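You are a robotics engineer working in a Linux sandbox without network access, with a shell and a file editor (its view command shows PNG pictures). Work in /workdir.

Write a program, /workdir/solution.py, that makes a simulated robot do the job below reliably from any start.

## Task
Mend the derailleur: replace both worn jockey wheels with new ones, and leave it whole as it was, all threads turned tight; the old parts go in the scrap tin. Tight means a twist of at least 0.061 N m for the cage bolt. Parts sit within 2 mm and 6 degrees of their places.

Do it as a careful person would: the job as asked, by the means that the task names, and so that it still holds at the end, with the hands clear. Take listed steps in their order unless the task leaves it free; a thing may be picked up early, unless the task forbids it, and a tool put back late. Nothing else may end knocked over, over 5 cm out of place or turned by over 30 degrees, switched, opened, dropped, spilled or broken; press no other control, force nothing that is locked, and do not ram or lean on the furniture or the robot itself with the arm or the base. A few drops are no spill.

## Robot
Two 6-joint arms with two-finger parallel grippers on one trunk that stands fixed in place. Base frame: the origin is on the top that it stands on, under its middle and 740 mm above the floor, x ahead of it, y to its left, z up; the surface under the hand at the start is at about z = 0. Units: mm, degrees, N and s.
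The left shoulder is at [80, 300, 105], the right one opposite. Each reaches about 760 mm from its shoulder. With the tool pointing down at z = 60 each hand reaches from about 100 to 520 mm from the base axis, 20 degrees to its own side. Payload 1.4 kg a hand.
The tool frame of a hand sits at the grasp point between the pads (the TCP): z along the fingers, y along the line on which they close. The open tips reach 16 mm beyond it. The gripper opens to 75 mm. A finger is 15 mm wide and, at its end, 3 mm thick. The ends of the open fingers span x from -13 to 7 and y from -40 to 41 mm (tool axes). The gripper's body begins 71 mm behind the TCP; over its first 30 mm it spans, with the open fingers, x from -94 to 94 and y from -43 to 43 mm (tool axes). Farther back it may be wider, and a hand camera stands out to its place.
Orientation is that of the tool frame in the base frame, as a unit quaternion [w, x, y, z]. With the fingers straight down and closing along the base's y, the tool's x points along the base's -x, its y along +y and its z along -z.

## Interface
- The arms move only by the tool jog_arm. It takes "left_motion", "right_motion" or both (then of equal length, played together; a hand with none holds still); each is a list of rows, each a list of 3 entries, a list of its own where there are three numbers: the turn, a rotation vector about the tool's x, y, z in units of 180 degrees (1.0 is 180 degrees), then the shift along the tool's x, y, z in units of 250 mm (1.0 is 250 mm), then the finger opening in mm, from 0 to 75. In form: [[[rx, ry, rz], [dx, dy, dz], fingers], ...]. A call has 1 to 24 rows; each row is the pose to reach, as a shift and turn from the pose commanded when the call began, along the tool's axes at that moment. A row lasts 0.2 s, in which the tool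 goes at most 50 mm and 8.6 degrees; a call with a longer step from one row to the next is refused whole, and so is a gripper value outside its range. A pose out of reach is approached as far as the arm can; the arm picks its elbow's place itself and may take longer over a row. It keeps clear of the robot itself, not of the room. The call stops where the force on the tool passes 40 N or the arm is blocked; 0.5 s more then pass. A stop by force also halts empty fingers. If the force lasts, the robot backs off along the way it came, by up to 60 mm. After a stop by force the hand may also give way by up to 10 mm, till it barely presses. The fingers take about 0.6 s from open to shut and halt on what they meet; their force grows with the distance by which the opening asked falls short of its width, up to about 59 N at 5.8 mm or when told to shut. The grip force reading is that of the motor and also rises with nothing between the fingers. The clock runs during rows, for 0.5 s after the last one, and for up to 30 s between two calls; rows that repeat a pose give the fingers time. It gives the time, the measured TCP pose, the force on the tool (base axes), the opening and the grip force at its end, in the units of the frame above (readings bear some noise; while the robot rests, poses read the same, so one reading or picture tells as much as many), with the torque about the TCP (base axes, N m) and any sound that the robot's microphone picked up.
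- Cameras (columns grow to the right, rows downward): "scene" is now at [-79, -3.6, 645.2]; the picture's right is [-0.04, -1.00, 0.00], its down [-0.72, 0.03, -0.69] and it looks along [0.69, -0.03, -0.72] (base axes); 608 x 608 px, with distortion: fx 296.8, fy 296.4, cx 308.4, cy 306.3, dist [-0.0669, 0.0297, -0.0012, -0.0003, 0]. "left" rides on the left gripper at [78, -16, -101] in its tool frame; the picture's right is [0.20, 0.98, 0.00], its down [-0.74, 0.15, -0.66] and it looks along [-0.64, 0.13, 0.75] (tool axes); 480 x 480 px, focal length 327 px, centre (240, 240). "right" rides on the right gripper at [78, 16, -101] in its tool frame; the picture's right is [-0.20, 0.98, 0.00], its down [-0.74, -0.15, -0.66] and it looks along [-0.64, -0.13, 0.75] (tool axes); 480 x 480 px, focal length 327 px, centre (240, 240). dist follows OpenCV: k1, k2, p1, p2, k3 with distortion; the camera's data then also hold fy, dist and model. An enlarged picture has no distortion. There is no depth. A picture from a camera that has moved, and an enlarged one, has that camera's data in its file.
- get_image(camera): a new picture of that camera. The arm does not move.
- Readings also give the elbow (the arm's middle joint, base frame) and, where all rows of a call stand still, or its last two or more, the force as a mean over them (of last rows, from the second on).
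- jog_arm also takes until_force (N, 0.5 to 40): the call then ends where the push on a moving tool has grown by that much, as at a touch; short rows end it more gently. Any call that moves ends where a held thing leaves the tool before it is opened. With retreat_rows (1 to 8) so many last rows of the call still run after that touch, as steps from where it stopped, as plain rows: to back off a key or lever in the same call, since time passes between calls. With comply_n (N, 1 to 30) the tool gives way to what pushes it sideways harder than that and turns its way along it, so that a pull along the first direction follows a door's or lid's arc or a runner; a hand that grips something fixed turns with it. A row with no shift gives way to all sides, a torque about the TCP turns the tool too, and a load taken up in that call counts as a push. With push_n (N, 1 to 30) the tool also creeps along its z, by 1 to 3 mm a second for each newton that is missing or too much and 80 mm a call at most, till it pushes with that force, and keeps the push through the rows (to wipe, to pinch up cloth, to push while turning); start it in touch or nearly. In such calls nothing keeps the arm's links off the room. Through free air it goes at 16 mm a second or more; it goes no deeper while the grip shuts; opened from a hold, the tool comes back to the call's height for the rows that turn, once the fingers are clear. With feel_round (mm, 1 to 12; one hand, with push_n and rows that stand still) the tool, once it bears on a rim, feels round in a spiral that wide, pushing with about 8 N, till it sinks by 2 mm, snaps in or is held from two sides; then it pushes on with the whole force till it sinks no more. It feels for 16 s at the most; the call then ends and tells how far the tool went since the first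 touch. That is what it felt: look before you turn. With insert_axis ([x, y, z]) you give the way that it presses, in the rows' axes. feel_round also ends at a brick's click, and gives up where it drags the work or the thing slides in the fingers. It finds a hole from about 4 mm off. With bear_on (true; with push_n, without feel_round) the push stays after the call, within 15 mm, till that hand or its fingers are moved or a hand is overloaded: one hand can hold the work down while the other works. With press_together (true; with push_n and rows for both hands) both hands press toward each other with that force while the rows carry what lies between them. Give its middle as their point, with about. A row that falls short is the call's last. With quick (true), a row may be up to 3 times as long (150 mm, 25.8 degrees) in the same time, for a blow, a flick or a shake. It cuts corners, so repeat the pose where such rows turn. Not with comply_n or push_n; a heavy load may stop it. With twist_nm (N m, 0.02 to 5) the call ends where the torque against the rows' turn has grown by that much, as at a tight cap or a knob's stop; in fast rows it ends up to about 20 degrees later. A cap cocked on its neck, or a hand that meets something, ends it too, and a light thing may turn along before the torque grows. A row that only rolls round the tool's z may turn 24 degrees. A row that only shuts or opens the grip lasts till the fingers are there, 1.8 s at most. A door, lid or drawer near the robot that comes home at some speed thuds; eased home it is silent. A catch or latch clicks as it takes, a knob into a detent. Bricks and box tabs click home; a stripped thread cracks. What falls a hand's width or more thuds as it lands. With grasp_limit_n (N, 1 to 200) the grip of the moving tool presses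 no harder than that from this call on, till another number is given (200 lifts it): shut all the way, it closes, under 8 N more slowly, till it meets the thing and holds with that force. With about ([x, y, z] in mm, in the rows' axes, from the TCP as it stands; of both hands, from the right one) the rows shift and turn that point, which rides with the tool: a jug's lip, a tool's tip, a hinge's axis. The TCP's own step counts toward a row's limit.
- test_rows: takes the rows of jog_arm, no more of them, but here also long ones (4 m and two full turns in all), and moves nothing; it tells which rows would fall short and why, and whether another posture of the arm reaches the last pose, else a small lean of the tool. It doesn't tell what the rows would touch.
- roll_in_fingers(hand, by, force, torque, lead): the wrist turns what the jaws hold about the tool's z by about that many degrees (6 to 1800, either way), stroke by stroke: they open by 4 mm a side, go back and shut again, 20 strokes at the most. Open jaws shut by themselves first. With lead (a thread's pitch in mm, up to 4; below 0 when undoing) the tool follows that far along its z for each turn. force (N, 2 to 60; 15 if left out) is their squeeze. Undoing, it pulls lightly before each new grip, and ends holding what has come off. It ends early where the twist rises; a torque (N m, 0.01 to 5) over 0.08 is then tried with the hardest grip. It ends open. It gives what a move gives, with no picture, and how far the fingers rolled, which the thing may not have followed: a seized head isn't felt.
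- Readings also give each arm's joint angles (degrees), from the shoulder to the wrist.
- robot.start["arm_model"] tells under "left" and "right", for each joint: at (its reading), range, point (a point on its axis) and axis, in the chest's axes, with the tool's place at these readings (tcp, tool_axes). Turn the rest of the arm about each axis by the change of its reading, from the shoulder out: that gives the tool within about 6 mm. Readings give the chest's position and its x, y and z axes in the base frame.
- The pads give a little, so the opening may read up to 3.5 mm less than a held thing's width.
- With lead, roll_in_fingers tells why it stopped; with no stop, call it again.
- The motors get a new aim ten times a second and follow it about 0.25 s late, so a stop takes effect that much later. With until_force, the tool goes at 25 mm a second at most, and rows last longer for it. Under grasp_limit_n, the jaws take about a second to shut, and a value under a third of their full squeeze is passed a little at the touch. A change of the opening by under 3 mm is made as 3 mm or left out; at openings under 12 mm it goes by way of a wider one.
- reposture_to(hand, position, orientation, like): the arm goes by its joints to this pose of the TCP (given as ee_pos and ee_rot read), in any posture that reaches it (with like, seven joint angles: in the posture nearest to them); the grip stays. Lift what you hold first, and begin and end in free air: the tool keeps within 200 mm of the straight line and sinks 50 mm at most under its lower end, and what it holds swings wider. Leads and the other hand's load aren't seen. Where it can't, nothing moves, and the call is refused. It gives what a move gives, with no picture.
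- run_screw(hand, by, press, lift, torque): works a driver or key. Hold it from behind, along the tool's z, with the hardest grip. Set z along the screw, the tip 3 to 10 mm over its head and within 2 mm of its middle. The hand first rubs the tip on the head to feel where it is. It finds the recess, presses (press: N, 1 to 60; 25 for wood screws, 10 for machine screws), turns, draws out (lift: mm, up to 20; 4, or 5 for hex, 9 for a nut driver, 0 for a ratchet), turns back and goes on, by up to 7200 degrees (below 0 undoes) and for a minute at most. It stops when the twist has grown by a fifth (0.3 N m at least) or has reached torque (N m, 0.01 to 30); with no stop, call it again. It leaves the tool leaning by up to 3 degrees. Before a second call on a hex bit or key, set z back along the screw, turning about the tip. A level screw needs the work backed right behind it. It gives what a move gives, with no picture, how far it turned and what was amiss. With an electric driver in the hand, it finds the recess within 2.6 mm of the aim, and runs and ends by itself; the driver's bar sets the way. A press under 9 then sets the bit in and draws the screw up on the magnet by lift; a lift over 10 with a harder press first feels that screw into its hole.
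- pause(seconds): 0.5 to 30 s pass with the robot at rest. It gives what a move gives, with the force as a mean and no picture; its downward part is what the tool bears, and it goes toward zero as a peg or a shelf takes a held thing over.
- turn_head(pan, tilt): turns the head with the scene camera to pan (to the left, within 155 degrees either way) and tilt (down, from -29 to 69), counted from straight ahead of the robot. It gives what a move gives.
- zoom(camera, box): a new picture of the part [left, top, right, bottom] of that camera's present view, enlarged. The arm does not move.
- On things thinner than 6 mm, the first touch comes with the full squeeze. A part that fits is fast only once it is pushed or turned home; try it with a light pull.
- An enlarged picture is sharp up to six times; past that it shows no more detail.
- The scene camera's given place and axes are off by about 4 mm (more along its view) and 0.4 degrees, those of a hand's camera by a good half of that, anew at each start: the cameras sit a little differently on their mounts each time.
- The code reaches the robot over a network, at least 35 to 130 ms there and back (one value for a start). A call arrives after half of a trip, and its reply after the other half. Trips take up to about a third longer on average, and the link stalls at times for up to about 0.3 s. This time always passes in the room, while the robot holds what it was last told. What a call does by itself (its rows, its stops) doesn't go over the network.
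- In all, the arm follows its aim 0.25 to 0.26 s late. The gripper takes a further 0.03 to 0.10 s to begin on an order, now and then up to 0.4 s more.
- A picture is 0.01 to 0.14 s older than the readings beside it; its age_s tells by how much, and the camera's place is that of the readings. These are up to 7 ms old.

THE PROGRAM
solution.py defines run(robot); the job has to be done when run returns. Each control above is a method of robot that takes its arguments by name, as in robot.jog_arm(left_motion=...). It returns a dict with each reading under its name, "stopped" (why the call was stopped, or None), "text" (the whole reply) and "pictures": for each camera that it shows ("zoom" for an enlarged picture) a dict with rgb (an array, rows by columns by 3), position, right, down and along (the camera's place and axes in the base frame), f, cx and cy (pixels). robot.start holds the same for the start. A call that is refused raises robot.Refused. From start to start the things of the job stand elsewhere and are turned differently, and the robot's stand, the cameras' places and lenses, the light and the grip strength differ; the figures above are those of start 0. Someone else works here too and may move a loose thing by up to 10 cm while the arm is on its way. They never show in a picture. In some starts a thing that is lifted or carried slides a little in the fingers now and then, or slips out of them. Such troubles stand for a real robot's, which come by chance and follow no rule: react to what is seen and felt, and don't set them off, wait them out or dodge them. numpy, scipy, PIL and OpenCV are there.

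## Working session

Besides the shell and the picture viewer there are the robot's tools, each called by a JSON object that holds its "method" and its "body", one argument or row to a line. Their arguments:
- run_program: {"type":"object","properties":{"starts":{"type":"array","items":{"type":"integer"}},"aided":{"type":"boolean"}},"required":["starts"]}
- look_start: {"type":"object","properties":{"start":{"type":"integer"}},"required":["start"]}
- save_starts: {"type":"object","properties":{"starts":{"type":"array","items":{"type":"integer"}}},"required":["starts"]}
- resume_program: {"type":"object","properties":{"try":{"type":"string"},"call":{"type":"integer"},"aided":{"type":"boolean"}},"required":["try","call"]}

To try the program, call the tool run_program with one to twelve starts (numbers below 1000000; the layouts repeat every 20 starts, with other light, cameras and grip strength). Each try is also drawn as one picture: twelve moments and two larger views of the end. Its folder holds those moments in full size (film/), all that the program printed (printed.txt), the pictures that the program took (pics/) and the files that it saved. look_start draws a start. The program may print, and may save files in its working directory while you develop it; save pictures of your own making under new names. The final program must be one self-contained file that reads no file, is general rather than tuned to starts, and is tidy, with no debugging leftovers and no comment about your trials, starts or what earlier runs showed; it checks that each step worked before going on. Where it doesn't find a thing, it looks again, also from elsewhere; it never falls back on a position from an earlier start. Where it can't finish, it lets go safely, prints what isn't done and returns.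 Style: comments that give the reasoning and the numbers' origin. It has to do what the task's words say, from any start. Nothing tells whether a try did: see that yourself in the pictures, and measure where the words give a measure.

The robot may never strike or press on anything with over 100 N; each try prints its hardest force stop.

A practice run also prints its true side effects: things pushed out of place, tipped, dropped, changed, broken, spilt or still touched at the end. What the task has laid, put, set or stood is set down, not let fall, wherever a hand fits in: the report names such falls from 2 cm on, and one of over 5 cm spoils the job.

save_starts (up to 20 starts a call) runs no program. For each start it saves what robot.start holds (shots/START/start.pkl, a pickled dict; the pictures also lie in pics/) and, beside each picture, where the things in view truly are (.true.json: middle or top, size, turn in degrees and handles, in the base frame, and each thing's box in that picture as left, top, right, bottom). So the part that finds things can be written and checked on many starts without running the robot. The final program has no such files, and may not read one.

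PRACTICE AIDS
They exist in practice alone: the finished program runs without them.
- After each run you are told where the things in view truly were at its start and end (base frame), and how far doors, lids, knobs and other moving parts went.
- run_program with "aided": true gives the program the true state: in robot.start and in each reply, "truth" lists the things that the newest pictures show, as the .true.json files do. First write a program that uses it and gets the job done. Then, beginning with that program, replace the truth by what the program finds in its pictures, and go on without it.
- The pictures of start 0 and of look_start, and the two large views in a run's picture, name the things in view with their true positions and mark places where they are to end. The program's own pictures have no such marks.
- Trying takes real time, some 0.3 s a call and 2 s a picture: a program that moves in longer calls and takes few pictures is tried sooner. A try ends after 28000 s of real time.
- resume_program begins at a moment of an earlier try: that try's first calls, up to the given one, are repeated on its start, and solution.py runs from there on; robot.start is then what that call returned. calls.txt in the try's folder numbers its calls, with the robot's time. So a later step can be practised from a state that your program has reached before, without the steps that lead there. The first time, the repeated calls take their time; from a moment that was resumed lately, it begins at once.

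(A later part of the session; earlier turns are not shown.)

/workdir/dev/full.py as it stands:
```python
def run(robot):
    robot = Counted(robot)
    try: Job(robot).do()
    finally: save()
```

```bash
cd /workdir/dev; ls; wc -l p*.py full.py devhooks.py; cat build.sh; cat p1_geo.py p2_model.py
```

```text
ba.pkl
ba.py
bp.py
build.sh
devhooks.py
e1.py
e10.py
e10a.py
e11.py
e12.py
e12a.py
e13.py
e14.py
e15.py
e16.py
e17.py
e18.py
e2.py
e3.py
e4.py
e5.py
e5b.py
e6.py
e7.py
e8.py
e9.py
fing.pkl
fing.py
full.py
kin.py
lg.sh
lib0.py
lib1.py
lib2.py
lib3.py
mock.py
mont.py
p1_geo.py
p2_model.py
p3_vis.py
p4_hand.py
p4_old.txt
p5_bench.py
p6_job.py
p6_old.txt
p7_job.py
t0.py
t1.pkl
t1.py
t10.py
t11.py
t12.py
t13.py
t14.py
t15.py
t16.py
t17.py
t18.py
t19.py
t2.py
t20.py
t21.py
t22.py
t23.py
t3.pkl
t3.py
t4.py
t5.py
t6.py
t7.py
t8.py
t9.py
vis0.py
  236 p1_geo.py
  134 p2_model.py
  285 p3_vis.py
  370 p4_hand.py
   86 p5_bench.py
  293 p6_job.py
  267 p7_job.py
    4 full.py
   84 devhooks.py
 1759 total
#!/bin/bash
cd /workdir/dev; cat p1_geo.py p2_model.py p3_vis.py p4_hand.py p5_bench.py p6_job.py p7_job.py devhooks.py "$@" > ../solution.py; python3 -m py_compile ../solution.py
import itertools
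from dataclasses import dataclass

import cv2
import numpy as np
from scipy.linalg import block_diag
from scipy.spatial.transform import Rotation

# ----------------------------------------------------------------------------------------------
# Geometry.  Lengths are in mm.  "Board frame": origin under the job board's middle, on the table
# top; x runs along the board's short side away from the robot, y to the left, z up.
# ----------------------------------------------------------------------------------------------


def vec(*values):
    return np.array(values, float)


def norm(v):
    return float(np.linalg.norm(v))


def turn(rotvec):
    """Rotation matrix of a rotation vector in radians."""
    return cv2.Rodrigues(np.asarray(rotvec, float))[0]


def turn_of(matrix):
    """Rotation vector in radians of a rotation matrix."""
    return Rotation.from_matrix(matrix).as_rotvec()


def about_z(degrees):
    return turn(vec(0, 0, np.radians(degrees)))


def wrap(angle, period=360.0):
    return (angle + period / 2) % period - period / 2


def pointing_down(yaw):
    """Tool axes with the fingers straight down.  At yaw 0 the camera is on the robot's side."""
    return about_z(yaw) @ np.diag([-1.0, 1.0, -1.0])


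def spread_of(shift, degrees):
    """Covariance of a pose from the spreads of its shift and its turn (a number or one for each axis)."""
    return np.diag(np.r_[np.ones(3) * shift, np.ones(3) * np.radians(degrees)] ** 2)


class Pose:
    """A rigid transform: the place p and the axes R of one frame in another."""

    def __init__(self, p=(0, 0, 0), R=np.eye(3)):
        self.p, self.R = np.array(p, float), np.array(R, float)

    def __matmul__(self, other):
        return Pose(self.p + self.R @ other.p, self.R @ other.R)

    def __call__(self, points):
        return np.asarray(points, float) @ self.R.T + self.p

    def inverse(self):
        return Pose(-self.R.T @ self.p, self.R.T)

    def shifted(self, x=0.0, y=0.0, z=0.0):
        return Pose(self.p + vec(x, y, z), self.R)

    def stepped(self, step):
        """Shifted by step[:3] and turned by step[3:] about its own place, in the outer axes."""
        return Pose(self.p + step[:3], turn(step[3:]) @ self.R)

    def step_to(self, other):
        return np.r_[other.p - self.p, turn_of(other.R @ self.R.T)]

    @property
    def yaw(self):
        """Heading of the y axis, which is the same for a part and for a tool pointing down."""
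        return float(np.degrees(np.arctan2(-self.R[0, 1], self.R[1, 1])))

    @property
    def tilt(self):
        return float(np.degrees(np.arccos(min(1.0, abs(self.R[2, 2])))))


SHOULDER, PITCH, SWING, ROLL = 1, 3, 4, 5  # among the six joints; the last three are the wrist's


class Arm:
    """Kinematics of one arm from the robot's own description; angles in degrees."""

    JOINTS = [0, 1, 3, 4, 5, 6]  # entry 2 of the description has no axis and no range

    def __init__(self, start, side):
        model, chest = start["arm_model"][side], np.array(start["chest position"])
        self.at = np.array(model["at"])[self.JOINTS]
        self.range = np.array(model["range"])[self.JOINTS]
        self.points = np.array(model["point"])[self.JOINTS] + chest
        axes = np.array(model["axis"])[self.JOINTS]
        self.axes = axes / np.linalg.norm(axes, axis=1)[:, None]
        self.tool = Pose(model["tcp"] + chest, turn(turn_of(np.array(model["tool_axes"]).T)))

    def forward(self, q):
        """The tool's pose, and its shift and turn for each radian of each joint."""
        R, shift, axes, points = np.eye(3), np.zeros(3), [], []
        for axis, point, angle in zip(self.axes, self.points, np.radians(q - self.at)):
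            axes.append(R @ axis)
            points.append(R @ point + shift)
            R = R @ turn(axis * angle)
            shift = points[-1] - R @ point
        pose, axes = Pose(shift, R) @ self.tool, np.array(axes)
        return pose, np.vstack([np.cross(axes, pose.p - np.array(points)).T, axes.T])

    def inverse(self, goal, seed):
        """Joint angles for a pose, whatever their ranges; None beyond the arm's length."""
        q, weight = seed.copy(), vec(1, 1, 1, 200, 200, 200)  # 200 mm: the wrist's length
        for _ in range(40):
            pose, jacobian = self.forward(q)
            error, jacobian = pose.step_to(goal) * weight, jacobian * weight[:, None]
            if norm(error) < 0.01:
                return q
            step = np.degrees(np.linalg.solve(jacobian.T @ jacobian + 10 * np.eye(6), jacobian.T @ error))
            q += step * min(1.0, 25 / np.abs(step).max())
        return None

    def bearing(self, point):
        """Heading in degrees from the arm's first axis to a point."""
        return float(np.degrees(np.arctan2(*(point[:2] - self.points[0, :2])[::-1])))

    def aimed_at(self, pose):
        """Rough joint angles for a pose with the fingers down, to start the search from."""
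        bearing = self.bearing(pose.p)
        return vec(bearing * self.axes[0, 2], 20, 85, 70, 90, wrap(pose.yaw - bearing) * np.sign(self.axes[5, 2]))

    def margin(self, q):
        """Degrees left to the nearest end of a joint's range."""
        return float(np.minimum(q - self.range[:, 0], self.range[:, 1] - q).min())


# What a surface is made of.  VAGUE things hide others but their own outline is not trusted;
# ANY stands for a background that is not known.
MAT, WOOD, DARK, STEEL, GREY, RED, VAGUE, ANY = range(8)


class Solid:
    """A convex prism along its frame's z, with points on its edges for the cameras to find.

    circle (x, y, radius) marks it as a cylinder; holes are such circles, drilled through it.
    """

    def __init__(self, outline, z0, z1, stuff, spacing=None, circle=None, holes=(), pose=Pose()):
        self.outline, self.z0, self.z1, self.stuff = np.array(outline, float), z0, z1, stuff
        self.spacing, self.circle, self.holes, self.pose = spacing, circle, holes, pose
        sides = np.roll(self.outline, -1, 0) - self.outline
        out = np.c_[sides[:, 1], -sides[:, 0]] / np.linalg.norm(sides, axis=1)[:, None]
        self.normals = np.vstack([np.c_[out, np.zeros(len(out))], [[0, 0, 1], [0, 0, -1]]]) @ pose.R.T
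        self.offsets = np.r_[(out * self.outline).sum(1), z1, -z0] + self.normals @ pose.p

    def at(self, pose):
        return Solid(self.outline, self.z0, self.z1, self.stuff, self.spacing, self.circle, self.holes, pose @ self.pose)

    def edges(self, eye):
        """Points on the edges, and the edges' directions there."""
        points, ways = [np.zeros((0, 3))], [np.zeros((0, 3))]
        levels = [] if self.spacing is None else {self.z0, self.z1}

        def line(a, b):
            count = int(norm(b - a) / self.spacing)
            points.append(a + np.outer((np.arange(count) + 0.8) / (count + 0.6), b - a))
            ways.append(np.tile((b - a) / (norm(b - a) + 1e-9), (count, 1)))

        def rim(x, y, radius, z):
            out = ring(0, 0, 1, int(2 * np.pi * radius / self.spacing))
            points.append(np.c_[(x, y) + radius * out, np.full(len(out), z)])
            ways.append(np.c_[-out[:, 1], out[:, 0], np.zeros(len(out))])

        for z in levels:
            for circle in [*self.holes, self.circle] if self.circle else self.holes:
                rim(*circle, z)
            for a, b in [] if self.circle else zip(self.outline, np.roll(self.outline, -1, 0)):
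                line(np.r_[a, z], np.r_[b, z])
        if levels:
            feet = self.outline
            if self.circle:  # a cylinder's flanks are the two lines where the sight grazes it
                sight = self.pose.inverse()(eye)[:2] - self.circle[:2]
                angles = np.arctan2(sight[1], sight[0]) + vec(-1, 1) * np.arccos(min(1.0, self.circle[2] / norm(sight)))
                feet = self.circle[:2] + self.circle[2] * np.c_[np.cos(angles), np.sin(angles)]
            for foot in feet:
                line(np.r_[foot, self.z0], np.r_[foot, self.z1])
        return self.pose(np.vstack(points)), np.vstack(ways) @ self.pose.R.T

    def hit(self, eye, rays):
        """How far each ray goes till it meets the solid; infinite where it passes."""
        slope = rays @ self.normals.T
        slope[slope == 0] = 1e-12
        crossing = (self.offsets - self.normals @ eye) / slope
        enter, leave = np.where(slope < 0, crossing, -np.inf).max(1), np.where(slope > 0, crossing, np.inf).min(1)
        meets = (enter > 0) & (enter <= leave + 1e-6)
        if self.holes:
            holes = np.array(self.holes)
            ends = self.pose.inverse()(eye + rays * np.array([enter, leave])[..., None])
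            meets &= ~(np.linalg.norm(ends[:, :, None, :2] - holes[:, :2], axis=3) < holes[:, 2]).all(0).any(1)
        return np.where(meets, enter, np.inf)

    def clearance(self, points):
        """About how far the nearest of the points is outside of the solid."""
        return float((points @ self.normals.T - self.offsets).max(1).min())


def ring(x, y, radius, count):
    angles = np.arange(count) * 2 * np.pi / count
    return np.c_[x + radius * np.cos(angles), y + radius * np.sin(angles)]


def box(x0, x1, y0, y1, z0, z1, stuff, spacing=None):
    return Solid([(x0, y0), (x1, y0), (x1, y1), (x0, y1)], z0, z1, stuff, spacing)


def cylinder(x, y, radius, z0, z1, stuff, spacing=None, holes=()):
    # 20 sides, 0.6 % larger so that they straddle the circle.
    return Solid(ring(x, y, 1.006 * radius, 20), z0, z1, stuff, spacing, (x, y, radius), holes)


def first_hit(solids, eye, rays, beyond):
    """For each ray: how far it goes, and what it meets."""
    reaches = np.array([np.full(len(rays), 1e9)] + [solid.hit(eye, rays) for solid in solids])
    return reaches.min(0), np.array([beyond] + [solid.stuff for solid in solids])[reaches.argmin(0)]


def placed(solids, pose):
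    return [solid.at(pose) for solid in solids]



def room_between(points, solids):
    return min(solid.clearance(points) for solid in solids)

# ----------------------------------------------------------------------------------------------
# The job board and the parts.
# ----------------------------------------------------------------------------------------------
MAT_Z, MAT_HALF = 9.0, (135, 280)
FIXTURES = [
    box(-134.8, 134.8, -280, 280, MAT_Z - 0.01, MAT_Z, MAT, 9),
    box(-63.7, -16.3, -62.0, -18.3, MAT_Z, 42.4, WOOD, 3),   # block under the cage's end
    box(-53.1, -41.7, 50.1, 77.9, MAT_Z, 30.6, WOOD, 3),     # four cheeks round the derailleur
    box(-3.4, 43.7, 77.5, 91.3, MAT_Z, 30.6, WOOD, 3),
    box(-3.4, 43.7, 36.6, 50.2, MAT_Z, 30.6, WOOD, 3),
    box(81.0, 92.6, 37.8, 65.7, MAT_Z, 30.6, WOOD, 3),
    box(69.5, 100.8, -126.2, -94.5, MAT_Z, 48.6, WOOD, 3),   # the driver's stand
    box(-101.8, -88.2, -140.8, -89.5, MAT_Z, 26.8, WOOD, 3),  # holder for the bolts
    box(-103.2, -65.0, -202.9, -195.8, MAT_Z, 20.8, WOOD, 3),  # two rails for the plate
    box(-103.2, -65.0, -234.7, -228.0, MAT_Z, 20.8, WOOD, 3),
    cylinder(90, 150, 8.8, MAT_Z, 21, WOOD, 3),              # four pegs for wheels
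    cylinder(90, 215, 8.8, MAT_Z, 21, WOOD, 3),
    cylinder(-70, 145, 8.8, MAT_Z, 21, WOOD),
    cylinder(-70, 230, 8.8, MAT_Z, 21, WOOD),
]
DERAILLEUR = [
    cylinder(-26, 64, 14.7, MAT_Z, 44.4, DARK, 3),           # the cage's pivot
    box(-14, 48, 50.5, 77.4, MAT_Z, 37, DARK),               # the link and its steel cover
    box(-7.6, 43, 54.2, 73.8, 37, 37.7, STEEL, 3),
    box(42, 80, 37, 77, MAT_Z, 48, VAGUE),                   # hanger end and barrel adjuster
    box(46, 72, 70, 100, 18, 36, VAGUE),
    box(-53, -27, -49, 60, 41, 46, VAGUE),                   # inner cage plate
]
DRIVER = [box(76, 94, -150, -70, 114, 134, VAGUE), cylinder(85, -110, 6, 49, 114, VAGUE)]
BEHIND = [box(180, 500, -240, 240, 0, 300, VAGUE)]           # the leaflet stands there
POSTS, POST_TOP = [vec(-40, -36), vec(-40, 36)], 56.0
PEGS, PEG_TOP = [vec(-70, 145), vec(-70, 230)], 21.0
HOLES, HOLDER_TOP = [vec(-95, -129), vec(-95, -101)], 27.0
RAILS, RAIL_TOP = vec(-84, -215), 21.0

TIN_HALF, TIN_HEIGHT, TIN_FLOOR = (62.5, 50), 26.0, 4.0
# The tin's walls mirror the mat, so only its rim is sought.
TIN = [Solid([(62.5, -44), (62.5, 44), (56.5, 50), (-56.5, 50), (-62.5, 44), (-62.5, -44), (-56.5, -50), (56.5, -50)],
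             TIN_HEIGHT + 1, TIN_HEIGHT + 1, GREY, 3)]
TIN_WALLS = [box(*sides, 0, TIN_HEIGHT, VAGUE)
             for sides in ((-63, -59, -50, 50), (59, 63, -50, 50), (-63, 63, -50, -46), (-63, 63, 46, 50))]
TIN_HULL = [box(-66, 66, -54, 54, 0, TIN_HEIGHT + 2, VAGUE)]


def wheel_shape(stuff, hub, root, tip):
    """A jockey wheel of eleven teeth, about its middle; root and tip are a tooth's (radius, half width)."""
    tooth = Solid([(root[0], -root[1]), (tip[0], -tip[1]), tip, root], -1.1, 1.1, stuff, 1.5)
    holes = [(x, y, 2.22) for x, y in ring(0, 0, 14.25, 11)]
    return [cylinder(0, 0, 18.4, -1.1, 1.1, stuff, 1.5, holes), cylinder(0, 0, 10.5, -4, 3.7, hub, 1.5),
            *[tooth.at(Pose(R=about_z(k * 360 / 11))) for k in range(11)]]


def plate_shape():
    """The cage plate, about the middle of its top.  Steel mirrors the room, so only that face is sought."""
    solids = [box(-7.75, 7.75, -30, 30, 0, 0, STEEL, 1.5), box(-7, 7, -30, 30, -3, -0.2, VAGUE)]
    for end in (-36, 36):
        solids += [cylinder(0, end, 11.9, 0, 0, STEEL, 1.0, [(0, end, 2.95)]),
                   cylinder(0, end, 11, -4, -3, VAGUE, holes=[(0, end, 9)])]
    return solids


POST = [cylinder(0, 0, 4.2, -0.3, -0.3, STEEL, 0.5), cylinder(0, 0, 2.35, -0.29, -0.29, DARK, 0.4)]


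@dataclass(eq=False)
class Kind:
    """What parts of one sort share."""
    shape: list      # solids whose edges the cameras seek
    hull: list       # plain solids that stand for it as an obstacle
    radius: float
    top: float       # heights over its origin: of its top, and of the fingertips that take it
    tips: float
    width: float     # what the fingers read when they hold it
    opening: float
    squeeze: float
    slide: np.ndarray  # how it may slide and swing between the pads: a covariance in tool axes
    turns: tuple = (0,)
    hover: float = 6.0  # how high over its place it is held to be looked at


TEETH = tuple(range(-16, 17, 4))  # a wheel looks the same every 32.7 degrees
DISC = [cylinder(0, 0, 26, -1.5, 1.5, VAGUE), cylinder(0, 0, 12, -4, 4, VAGUE)]
NEW = Kind(wheel_shape(RED, STEEL, (17.9, 4.25), (25.3, 0.93)), DISC, 26, 4, -4.3, 47.5, 62, 40,
           spread_of((2, 0.6, 0.7), (0.7, 3, 4)), TEETH)
WORN = Kind(wheel_shape(DARK, DARK, (17.9, 3.9), (24.4, 0.1)), DISC, 26, 4, -4.0, 46.5, 62, 40, NEW.slide, TEETH)
PLATE = Kind(plate_shape(), [box(-9, 9, -30, 30, -4, 0.5, VAGUE), *[cylinder(0, y, 13, -4, 0.5, VAGUE) for y in (-36, 36)]],
             48, 0, -5.0, 15.2, 30, 40, spread_of((2, 0.3, 0.7), (0.5, 2, 0.5)), tuple(range(-14, 15, 2)))
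# An M5 bolt, about its tip: 8 mm of thread, the first of them chamfered, under a head 5 mm high.
# The head's rounded top shows no sure edge, so the bolt's tilt is not sought.
BOLT = Kind([cylinder(0, 0, 2.52, 1.05, 8, STEEL, 0.4), cylinder(0, 0, 4.25, 8, 8, STEEL, 0.5), cylinder(0, 0, 4.1, 8.2, 12.5, VAGUE)],
            [cylinder(0, 0, 5, 0, 13, VAGUE)], 8, 13, 9.6, 6.2, 19, 200, spread_of((1, 0.15, 0.3), 0.01), hover=12)


@dataclass(eq=False)
class Part:
    name: str
    kind: Kind
    pose: Pose  # where it was last seen or set down


# ----------------------------------------------------------------------------------------------
# The hand, in tool axes.
# ----------------------------------------------------------------------------------------------
TIP_Z = 15.0
HAND_F = 327.0  # a hand camera's focal length in px
# Straight stretches of one finger's outline, y counted outward from its pad: (from, to, points,
# the side on which the background lies).
FINGER_LINES = [((6.06, 3.41, 11), (5.95, 7.39, -11), 12, 1), ((6.07, 10.71, -20), (5.92, 21.72, -46), 14, 1),
                ((-9.96, 0, 10), (-46.69, 0, -40), 20, -1)]
FINGER_TIP = [(6, 0, 15), (6, 3, 15), (-7, 0, 15), (-7, 3, 15)]
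FINGER_KNEE = [(6, 0, -15), (6, 8.5, -15), (-28, 0, -15), (-28, 8.5, -15)]
FINGER_ROOT = [(6, 0, -66), (6, 25, -52), (6, 28, -70), (-62, 0, -62), (-62, 25, -62)]
PALM = [(x, y, z) for x in (14, -90) for y in (-75, 75) for z in (-70, -100)]


def hand_outline(opening):
    """Points on the fingers and on the gripper's body, to keep them clear of things."""
    def frame(x0, x1, y0, y1, z, spacing):
        xs, ys = (np.linspace(a, b, int((b - a) / spacing) + 2) for a, b in ((x0, x1), (y0, y1)))
        return [(x, y, z) for x in xs for y in ys]

    finger = [point for z in (15, 10, 5, 0, -5, -10, -20, -35, -50, -65)
              for point in frame(-7 + 0.7 * (z - 15), 6, 0, np.interp(z, (-52, -15, 15), (25, 8.5, 3)), z, 4 if z > -15 else 12)]
    finger = np.array(finger) + vec(0, opening / 2, 0)
    return np.vstack([finger, finger * vec(1, -1, 1), *[frame(-94, 94, -43, 43, z, 15) for z in (-71, -90, -110, -130)]])


def nominal_mount(side):
    """A hand camera's pose in its tool frame, as the robot's data sheet gives it."""
    s = 1 if side == "right" else -1
    axes = np.array([(-0.2039 * s, 0.979, 0), (-0.7398, -0.1537 * s, -0.6551), (-0.6413, -0.1339 * s, 0.7555)])
    return Pose((77.7, 16 * s, -100.7), turn(turn_of(axes.T)))
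```

```bash
cd /workdir/dev; cat p3_vis.py
```

```text
# ----------------------------------------------------------------------------------------------
# Seeing: a model's edges are drawn into a picture, and its pose is bent till they lie on the
# picture's own edges.
# ----------------------------------------------------------------------------------------------
EITHER_WAY = np.full(3, np.nan)  # a mix for an edge whose colours are not known
# A surface's tint is its red-to-green ratio over that of the mat; it is the same in any light.
GREY_TINT, WOOD_TINT = 1.19, 1.41


def rise_in(change, mixes):
    """How much of a change in colour goes the way that an edge should."""
    known = (change * mixes).sum(-1)
    return np.where(np.isnan(known), 0.6 * np.linalg.norm(change, axis=-1), known)


class View:
    """A picture without distortion, the camera's pose, and the part of it that fingers hide."""

    def __init__(self, picture, camera, mat_ratio=None):
        self.rgb, self.camera = picture["rgb"], camera
        self.f, self.centre = picture["f"], vec(picture["cx"], picture["cy"]) - 0.5
        self.size = np.array(self.rgb.shape[1::-1])
        self.hidden = np.zeros(self.rgb.shape[:2], bool)
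        self._smooth = {}
        # The mat's red-to-green ratio takes the light's colour out of what follows.  Nothing else
        # of any size is as green, so it is the lowest ratio that a fiftieth of a wide view has.
        pixels = cv2.resize(self.rgb, (120, 120), interpolation=cv2.INTER_AREA).reshape(-1, 3).astype(float)
        ratios = (pixels[:, 0] / (pixels[:, 1] + 1))[(pixels[:, 1] > 30) & (pixels.max(1) < 240)]
        self.mat_ratio = mat_ratio or float(np.median(ratios[ratios < np.percentile(ratios, 2) + 0.07]))

    def smooth(self, sigma):
        if sigma not in self._smooth:
            self._smooth[sigma] = cv2.GaussianBlur(self.rgb.astype(np.float32), (0, 0), sigma)
        return self._smooth[sigma]

    def project(self, points):
        local = self.camera.inverse()(points)
        return local[..., :2] / np.maximum(local[..., 2:], 1.0) * self.f + self.centre

    def depth(self, points):
        return (points - self.camera.p) @ self.camera.R[:, 2]

    def rays(self, pixels):
        pixels = np.atleast_2d(pixels)
        return np.c_[(pixels - self.centre) / self.f, np.ones(len(pixels))] @ self.camera.R.T

    def on_level(self, pixels, z):
        rays = self.rays(pixels)
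        return self.camera.p + rays * (z - self.camera.p[2]) / rays[:, 2:]

    def shows(self, pixels):
        inside = ((pixels > 3) & (pixels < self.size - 4)).all(-1)
        index = np.clip(pixels, 0, self.size - 1).astype(int)
        return inside & ~self.hidden[index[..., 1], index[..., 0]]

    def sample(self, pixels, sigma):
        pixels = pixels.astype(np.float32)
        return cv2.remap(self.smooth(sigma), pixels[..., 0], pixels[..., 1], cv2.INTER_LINEAR,
                         borderMode=cv2.BORDER_REPLICATE)

    def colours(self, points, others=()):
        """Tint and green level at a grid of points; NaN where unseen or where one of others shows."""
        pixels = self.project(points)
        colours = self.sample(pixels, 0.9)
        seen = self.shows(pixels) & (self.depth(points) > 30)
        seen[seen] = first_hit(others, self.camera.p, points[seen] - self.camera.p, ANY)[1] == ANY
        return np.where(seen, [colours[..., 0] / (colours[..., 1] + 1) / self.mat_ratio, colours[..., 1]], np.nan)

    def hide_fingers(self, tool, opening):
        mask = np.zeros(self.hidden.shape, np.uint8)
        pieces = [(np.array(piece) + vec(0, opening / 2, 0)) * vec(1, sign, 1)
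                  for piece in (FINGER_TIP + FINGER_KNEE, FINGER_KNEE + FINGER_ROOT) for sign in (1, -1)]
        for piece in pieces + [PALM]:
            corners = np.round(self.project(tool(piece))).astype(np.int32)
            cv2.fillConvexPoly(mask, cv2.convexHull(corners), 1)
        grow = 11  # px: the width of the blur
        self.hidden = cv2.dilate(mask, cv2.getStructuringElement(cv2.MORPH_ELLIPSE, (grow, grow))) > 0

    def contrast(self):
        """For each pair of stuffs, the mix of R, G and B that rises from the first to the second."""
        warm = 1.5 * vec(1, -self.mat_ratio, 0)  # zero on the mat, in light and in shadow alike
        table = np.zeros((ANY + 1, ANY + 1, 3))
        for a, b, mix in [(MAT, WOOD, warm), (DARK, WOOD, warm), (DARK, MAT, vec(0, 1, 0)),
                          (DARK, STEEL, vec(0.3, 0.4, 0.3)), (MAT, STEEL, vec(1, -0.4 * self.mat_ratio, 0)),
                          (RED, STEEL, vec(-0.6, 1, 0)), (MAT, RED, warm), (STEEL, WOOD, vec(1, 0, -1)),
                          (MAT, GREY, 2 * warm), (GREY, WOOD, 3 * vec(1, -GREY_TINT * self.mat_ratio, 0)),
                          (ANY, RED, vec(0.6, -0.8, 0)), (DARK, ANY, vec(0, 1, 0)), (ANY, STEEL, EITHER_WAY)]:
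            table[a, b], table[b, a] = mix, -mix
        return table

    def across(self, points, ways):
        """Where edge points fall in the picture, and the directions across their edges."""
        pixels = self.project(points)
        along = self.project(points + 0.1 * ways) - pixels
        length = np.linalg.norm(along, axis=1) + 1e-9
        return pixels, np.c_[-along[:, 1], along[:, 0]] / length[:, None], length

    def expected_edges(self, solids, others=(), beyond=WOOD):
        """The solids' edge points that should show as a border between two known stuffs."""
        found = [solid.edges(self.camera.p) for solid in solids]
        points, ways = np.vstack([f[0] for f in found]), np.vstack([f[1] for f in found])
        pixels, normals, length = self.across(points, ways)
        depth = self.depth(points)
        keep = (depth > 30) & self.shows(pixels) & (length * depth > 0.03 * self.f)  # not seen end on
        points, pixels, normals, depth = points[keep], pixels[keep], normals[keep], depth[keep]
        gap = 2.5 * max(1.0, self.f / 500)  # both stuffs must reach this far, in px
        probes = np.vstack([pixels + step * normals for step in (0, -0.4 * gap, 0.4 * gap, -gap, gap)])
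        reach, stuff = first_hit([*solids, *others], self.camera.p, self.rays(probes), beyond)
        reach, stuff = reach.reshape(5, -1), stuff.reshape(5, -1)
        mixes = self.contrast()[stuff[1], stuff[2]]
        keep = (reach[0] > depth - 1) & (stuff[1] == stuff[3]) & (stuff[2] == stuff[4]) & mixes.any(1)
        return points[keep], normals[keep], mixes[keep]

    def seek_edges(self, points, normals, mixes, reach):
        """Along each normal, the steepest rise within reach px: its place and its steepness."""
        pixels, steps = self.project(points), np.arange(-reach - 0.5, reach + 0.75, 0.5)
        lines = pixels[:, None] + steps[:, None] * normals[:, None]
        along = np.c_[normals[:, 1], -normals[:, 0]][:, None]
        colours = sum(self.sample(lines + side * along, 1.5 if reach > 5 else 0.9) for side in (-1.5, 0, 1.5)) / 3
        rise, steps, rows = rise_in(colours[:, 2:] - colours[:, :-2], mixes[:, None]), steps[1:-1], np.arange(len(points))
        best = np.argmax(rise * (1 - 0.5 * (steps / reach) ** 2), 1)  # the nearer of two is favoured
        for _ in range(3):
            best = np.clip(best, 1, len(steps) - 2)
            best += np.argmax([rise[rows, best + k] for k in (-1, 0, 1)], 0) - 1
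        best = np.clip(best, 1, len(steps) - 2)
        a, b, c = (rise[rows, best + k] for k in (-1, 0, 1))
        offset = steps[best] + 0.5 * np.clip((a - c) / np.minimum(2 * (a - 2 * b + c), -1e-6), -1, 1)
        peak = (b >= a) & (b >= c) & (b > 1.2)  # grey levels a px; less than that is grain
        return pixels + offset[:, None] * normals, np.where(peak, b, 0.0)

    def slopes(self, points, normals, about):
        """Px that each point moves across its edge for a shift, and a turn about a place, of the model."""
        local = self.camera.inverse()(points)
        shift = np.c_[normals, -(normals * local[:, :2]).sum(1) / local[:, 2]] * self.f / local[:, 2:]
        shift = shift @ self.camera.R.T
        return np.c_[shift, np.cross(points - about, shift)]

    def support(self, points, normals, mixes, sigma):
        """For each of many placings of the same edge points, how well the picture bears it out."""
        pixels = self.project(points)
        rise = self.sample(pixels + sigma / 2 * normals, sigma) - self.sample(pixels - sigma / 2 * normals, sigma)
        return (np.clip(rise_in(rise, mixes) / 8, -0.3, 1) * self.shows(pixels)).sum(-1)


class Fit:
    """A fitted pose, the edge points that bore it out, and what they told (an inverse covariance)."""

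    def __init__(self, pose, agreeing=0, expected=0, information=np.zeros((6, 6))):
        self.pose, self.agreeing, self.expected, self.information = pose, agreeing, expected, information
        self.share = agreeing / max(expected, 1)


def fit_edges(view, guess, spread, edges_at, reaches, moves_camera, start=None):
    """Robust Gauss-Newton fit of the camera's or a part's pose; spread is the guess's covariance."""
    pose, stiffness = start or guess, np.linalg.inv(spread)
    fit = Fit(pose)
    for reach in reaches:
        if moves_camera:
            view.camera = pose
        points, normals, mixes = edges_at(pose)
        if len(points) < 6:
            return Fit(pose)
        found, steepness = view.seek_edges(points, normals, mixes, reach)
        own = pose.inverse()(points)
        for round_ in range(5):
            if moves_camera:
                view.camera = pose
            else:
                points = pose(own)
            misses = ((found - view.project(points)) * normals).sum(1)
            slopes = view.slopes(points, normals, pose.p) * (-1 if moves_camera else 1)
            weights = np.clip(steepness / 5, 0, 1) / (1 + (misses / max(reach / (2 + round_), 0.6)) ** 2) ** 2
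            information = slopes.T @ (slopes * weights[:, None])
            pull = slopes.T @ (weights * misses) - stiffness @ guess.step_to(pose)
            pose = pose.stepped(np.linalg.solve(information + stiffness, pull))
        agree = (steepness > 0) & (np.abs(misses) < max(1.0, view.f / 600))
        fit = Fit(pose, int(agree.sum()), len(points), information)
        fit.pixels, fit.agree = view.project(points), agree  # DEV
    if moves_camera:
        view.camera = pose
    return fit


def find_camera(view, solids, others, spread, lost):
    """The camera's pose over the board.  When lost, turns of up to 8 degrees are searched first."""
    guess = start = view.camera
    if lost:
        points, normals, mixes = view.expected_edges(solids, others)
        if len(points) < 20:
            return Fit(guess)
        pick = np.linspace(0, len(points) - 1, min(len(points), 200)).astype(int)
        nod = np.arange(-8, 8.1, 0.6)
        turns = Rotation.from_rotvec([(a, b, c) for a in nod for b in nod for c in range(-6, 7, 2)], degrees=True)
        turns = turns.as_matrix()
        local = np.einsum("nj,vjk->vnk", guess.inverse()(points[pick]), turns)
        best = np.argmax(view.support(guess(local), normals[pick], mixes[pick], 3.0))
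        start = Pose(guess.p, guess.R @ turns[best])
    reaches = (14, 10, 7, 4, 3) if lost else (9, 5, 3)
    return fit_edges(view, guess, spread, lambda pose: view.expected_edges(solids, others), reaches, True, start)


def find_part(view, shape, guess, spread, others=(), turns=(0,), wide=None, beyond=ANY):
    """A part's pose in the board frame.  Level shifts of up to wide mm and the given turns about
    its own axis are searched first; spread is how far it may then be bent from there."""
    def edges_at(pose):
        return view.expected_edges(placed(shape, pose), others, beyond)

    size = view.f / max(30.0, float(view.depth(guess.p)))  # px to a mm
    start, best = guess, 0.0
    for angle in turns if wide else ():
        turned = guess @ Pose(R=about_z(angle))
        points, normals, mixes = edges_at(turned)
        if len(points) >= 6:
            pick = np.linspace(0, len(points) - 1, min(len(points), 120)).astype(int)
            step = max(wide / 12, 2 / size)
            grid = np.arange(-wide, wide + step / 2, step)
            shifts = np.array([(x, y, 0) for x in grid for y in grid])
            scores = view.support(points[pick] + shifts[:, None], normals[pick], mixes[pick], round(0.7 * step * size, 1))
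            if scores.max() / len(pick) > best:
                start, best = turned.shifted(*shifts[scores.argmax()]), scores.max() / len(pick)
    return fit_edges(view, Pose(guess.p, start.R), spread, edges_at, (9, 5, 3), False, start)


def level_grid(xs, ys, z, step):
    """Points on a level; rows go along x and columns along y."""
    x, y = np.meshgrid(np.arange(*xs, step), np.arange(*ys, step), indexing="ij")
    return np.dstack([x, y, np.full(x.shape, float(z))])


def find_rectangle(grid, evidence, half, band):
    """The place and heading of the rectangle that best holds the evidence for it (1) and keeps that
    against it (-1) in a band round it."""
    step = grid[1, 0, 0] - grid[0, 0, 0]
    reach = int(norm(np.add(half, band)) / step) + 1
    around = level_grid((-reach, reach + 1), (-reach, reach + 1), 0, 1) * step
    evidence, best = np.pad(evidence.astype(np.float32), reach), (-np.inf, None)
    for yaw in range(-90, 90, 3):
        outside = (np.abs(around @ about_z(yaw))[..., :2] - half).max(2)
        stencil = np.select([outside < 0, outside < band], [1, -1]).astype(np.float32)
        _, score, _, (column, row) = cv2.minMaxLoc(cv2.matchTemplate(evidence, stencil, cv2.TM_CCORR))
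        if score > best[0]:
            best = score, Pose((*grid[row, column, :2], 0), about_z(yaw))
    return best[1]


def find_board(view):
    """Fit of the board's pose in the frame that the view's camera is given in."""
    grid = level_grid((0, 750), (-600, 600), MAT_Z, 5)  # all that the arms reach
    tint = view.colours(grid)[0]
    rough = find_rectangle(grid, 1.0 * (np.abs(tint - 1) < 0.08) - (tint > WOOD_TINT - 0.1), MAT_HALF, 25)
    fits = [find_part(view, FIXTURES + DERAILLEUR, rough @ Pose(R=about_z(yaw)), spread_of((15, 15, 5), (0.5, 0.5, 3)),
                      DRIVER, beyond=WOOD) for yaw in (0, 180)]
    return max(fits, key=lambda fit: fit.agreeing)


def find_tin(view, others):
    """Fit of the scrap tin's pose: the one large grey rectangle on or beside the board."""
    grid = level_grid((-190, 170), (-340, 340), MAT_Z + TIN_HEIGHT, 4)
    off = np.abs(view.colours(grid, others)[0] - GREY_TINT)
    rough = find_rectangle(grid, 1.0 * (off < 0.07) - (off > 0.13), TIN_HALF, 16).shifted(z=MAT_Z)
    return find_part(view, TIN, rough, spread_of((8, 8, 0.3), (0.1, 0.1, 6)), [FIXTURES[0], *others],
                     (-6, 0, 6), 16, WOOD)


def find_mount(picture, side, opening):
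    """A hand camera's true pose in its tool frame, from the outline of the open fingers."""
    guess, points, ways, outward = nominal_mount(side), [], [], []
    for sign in (1, -1):
        for a, b, count, background in FINGER_LINES:
            a, b = ((vec(*end) + vec(0, opening / 2, 0)) * vec(1, sign, 1) for end in (a, b))
            points += list(np.linspace(a, b, count))
            ways += [(b - a) / norm(b - a)] * count
            outward += [vec(0, sign * background, 0)] * count
    view, points = View(picture, guess), np.array(points)
    pixels, normals, _ = view.across(points, np.array(ways))
    normals *= np.sign(((view.project(points + outward) - pixels) * normals).sum(1))[:, None]
    mixes = np.tile((0.5, 0.5, 0.0), (len(points), 1))  # the fingers are darker than all behind them
    # The mounts differ by about 2 mm and a quarter of a degree; four times that is searched.
    grid = np.arange(-8, 8.1, 1.0)
    shifts = np.array([(a, b, c) for a in grid for b in grid for c in grid])
    best = shifts[np.argmax(view.support(points - shifts[:, None], normals, mixes, 2.0))]
    return fit_edges(view, guess, spread_of(2.5, 0.25), lambda pose: (points, normals, mixes), (6, 4, 3), True,
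                     guess.shifted(*best))
```

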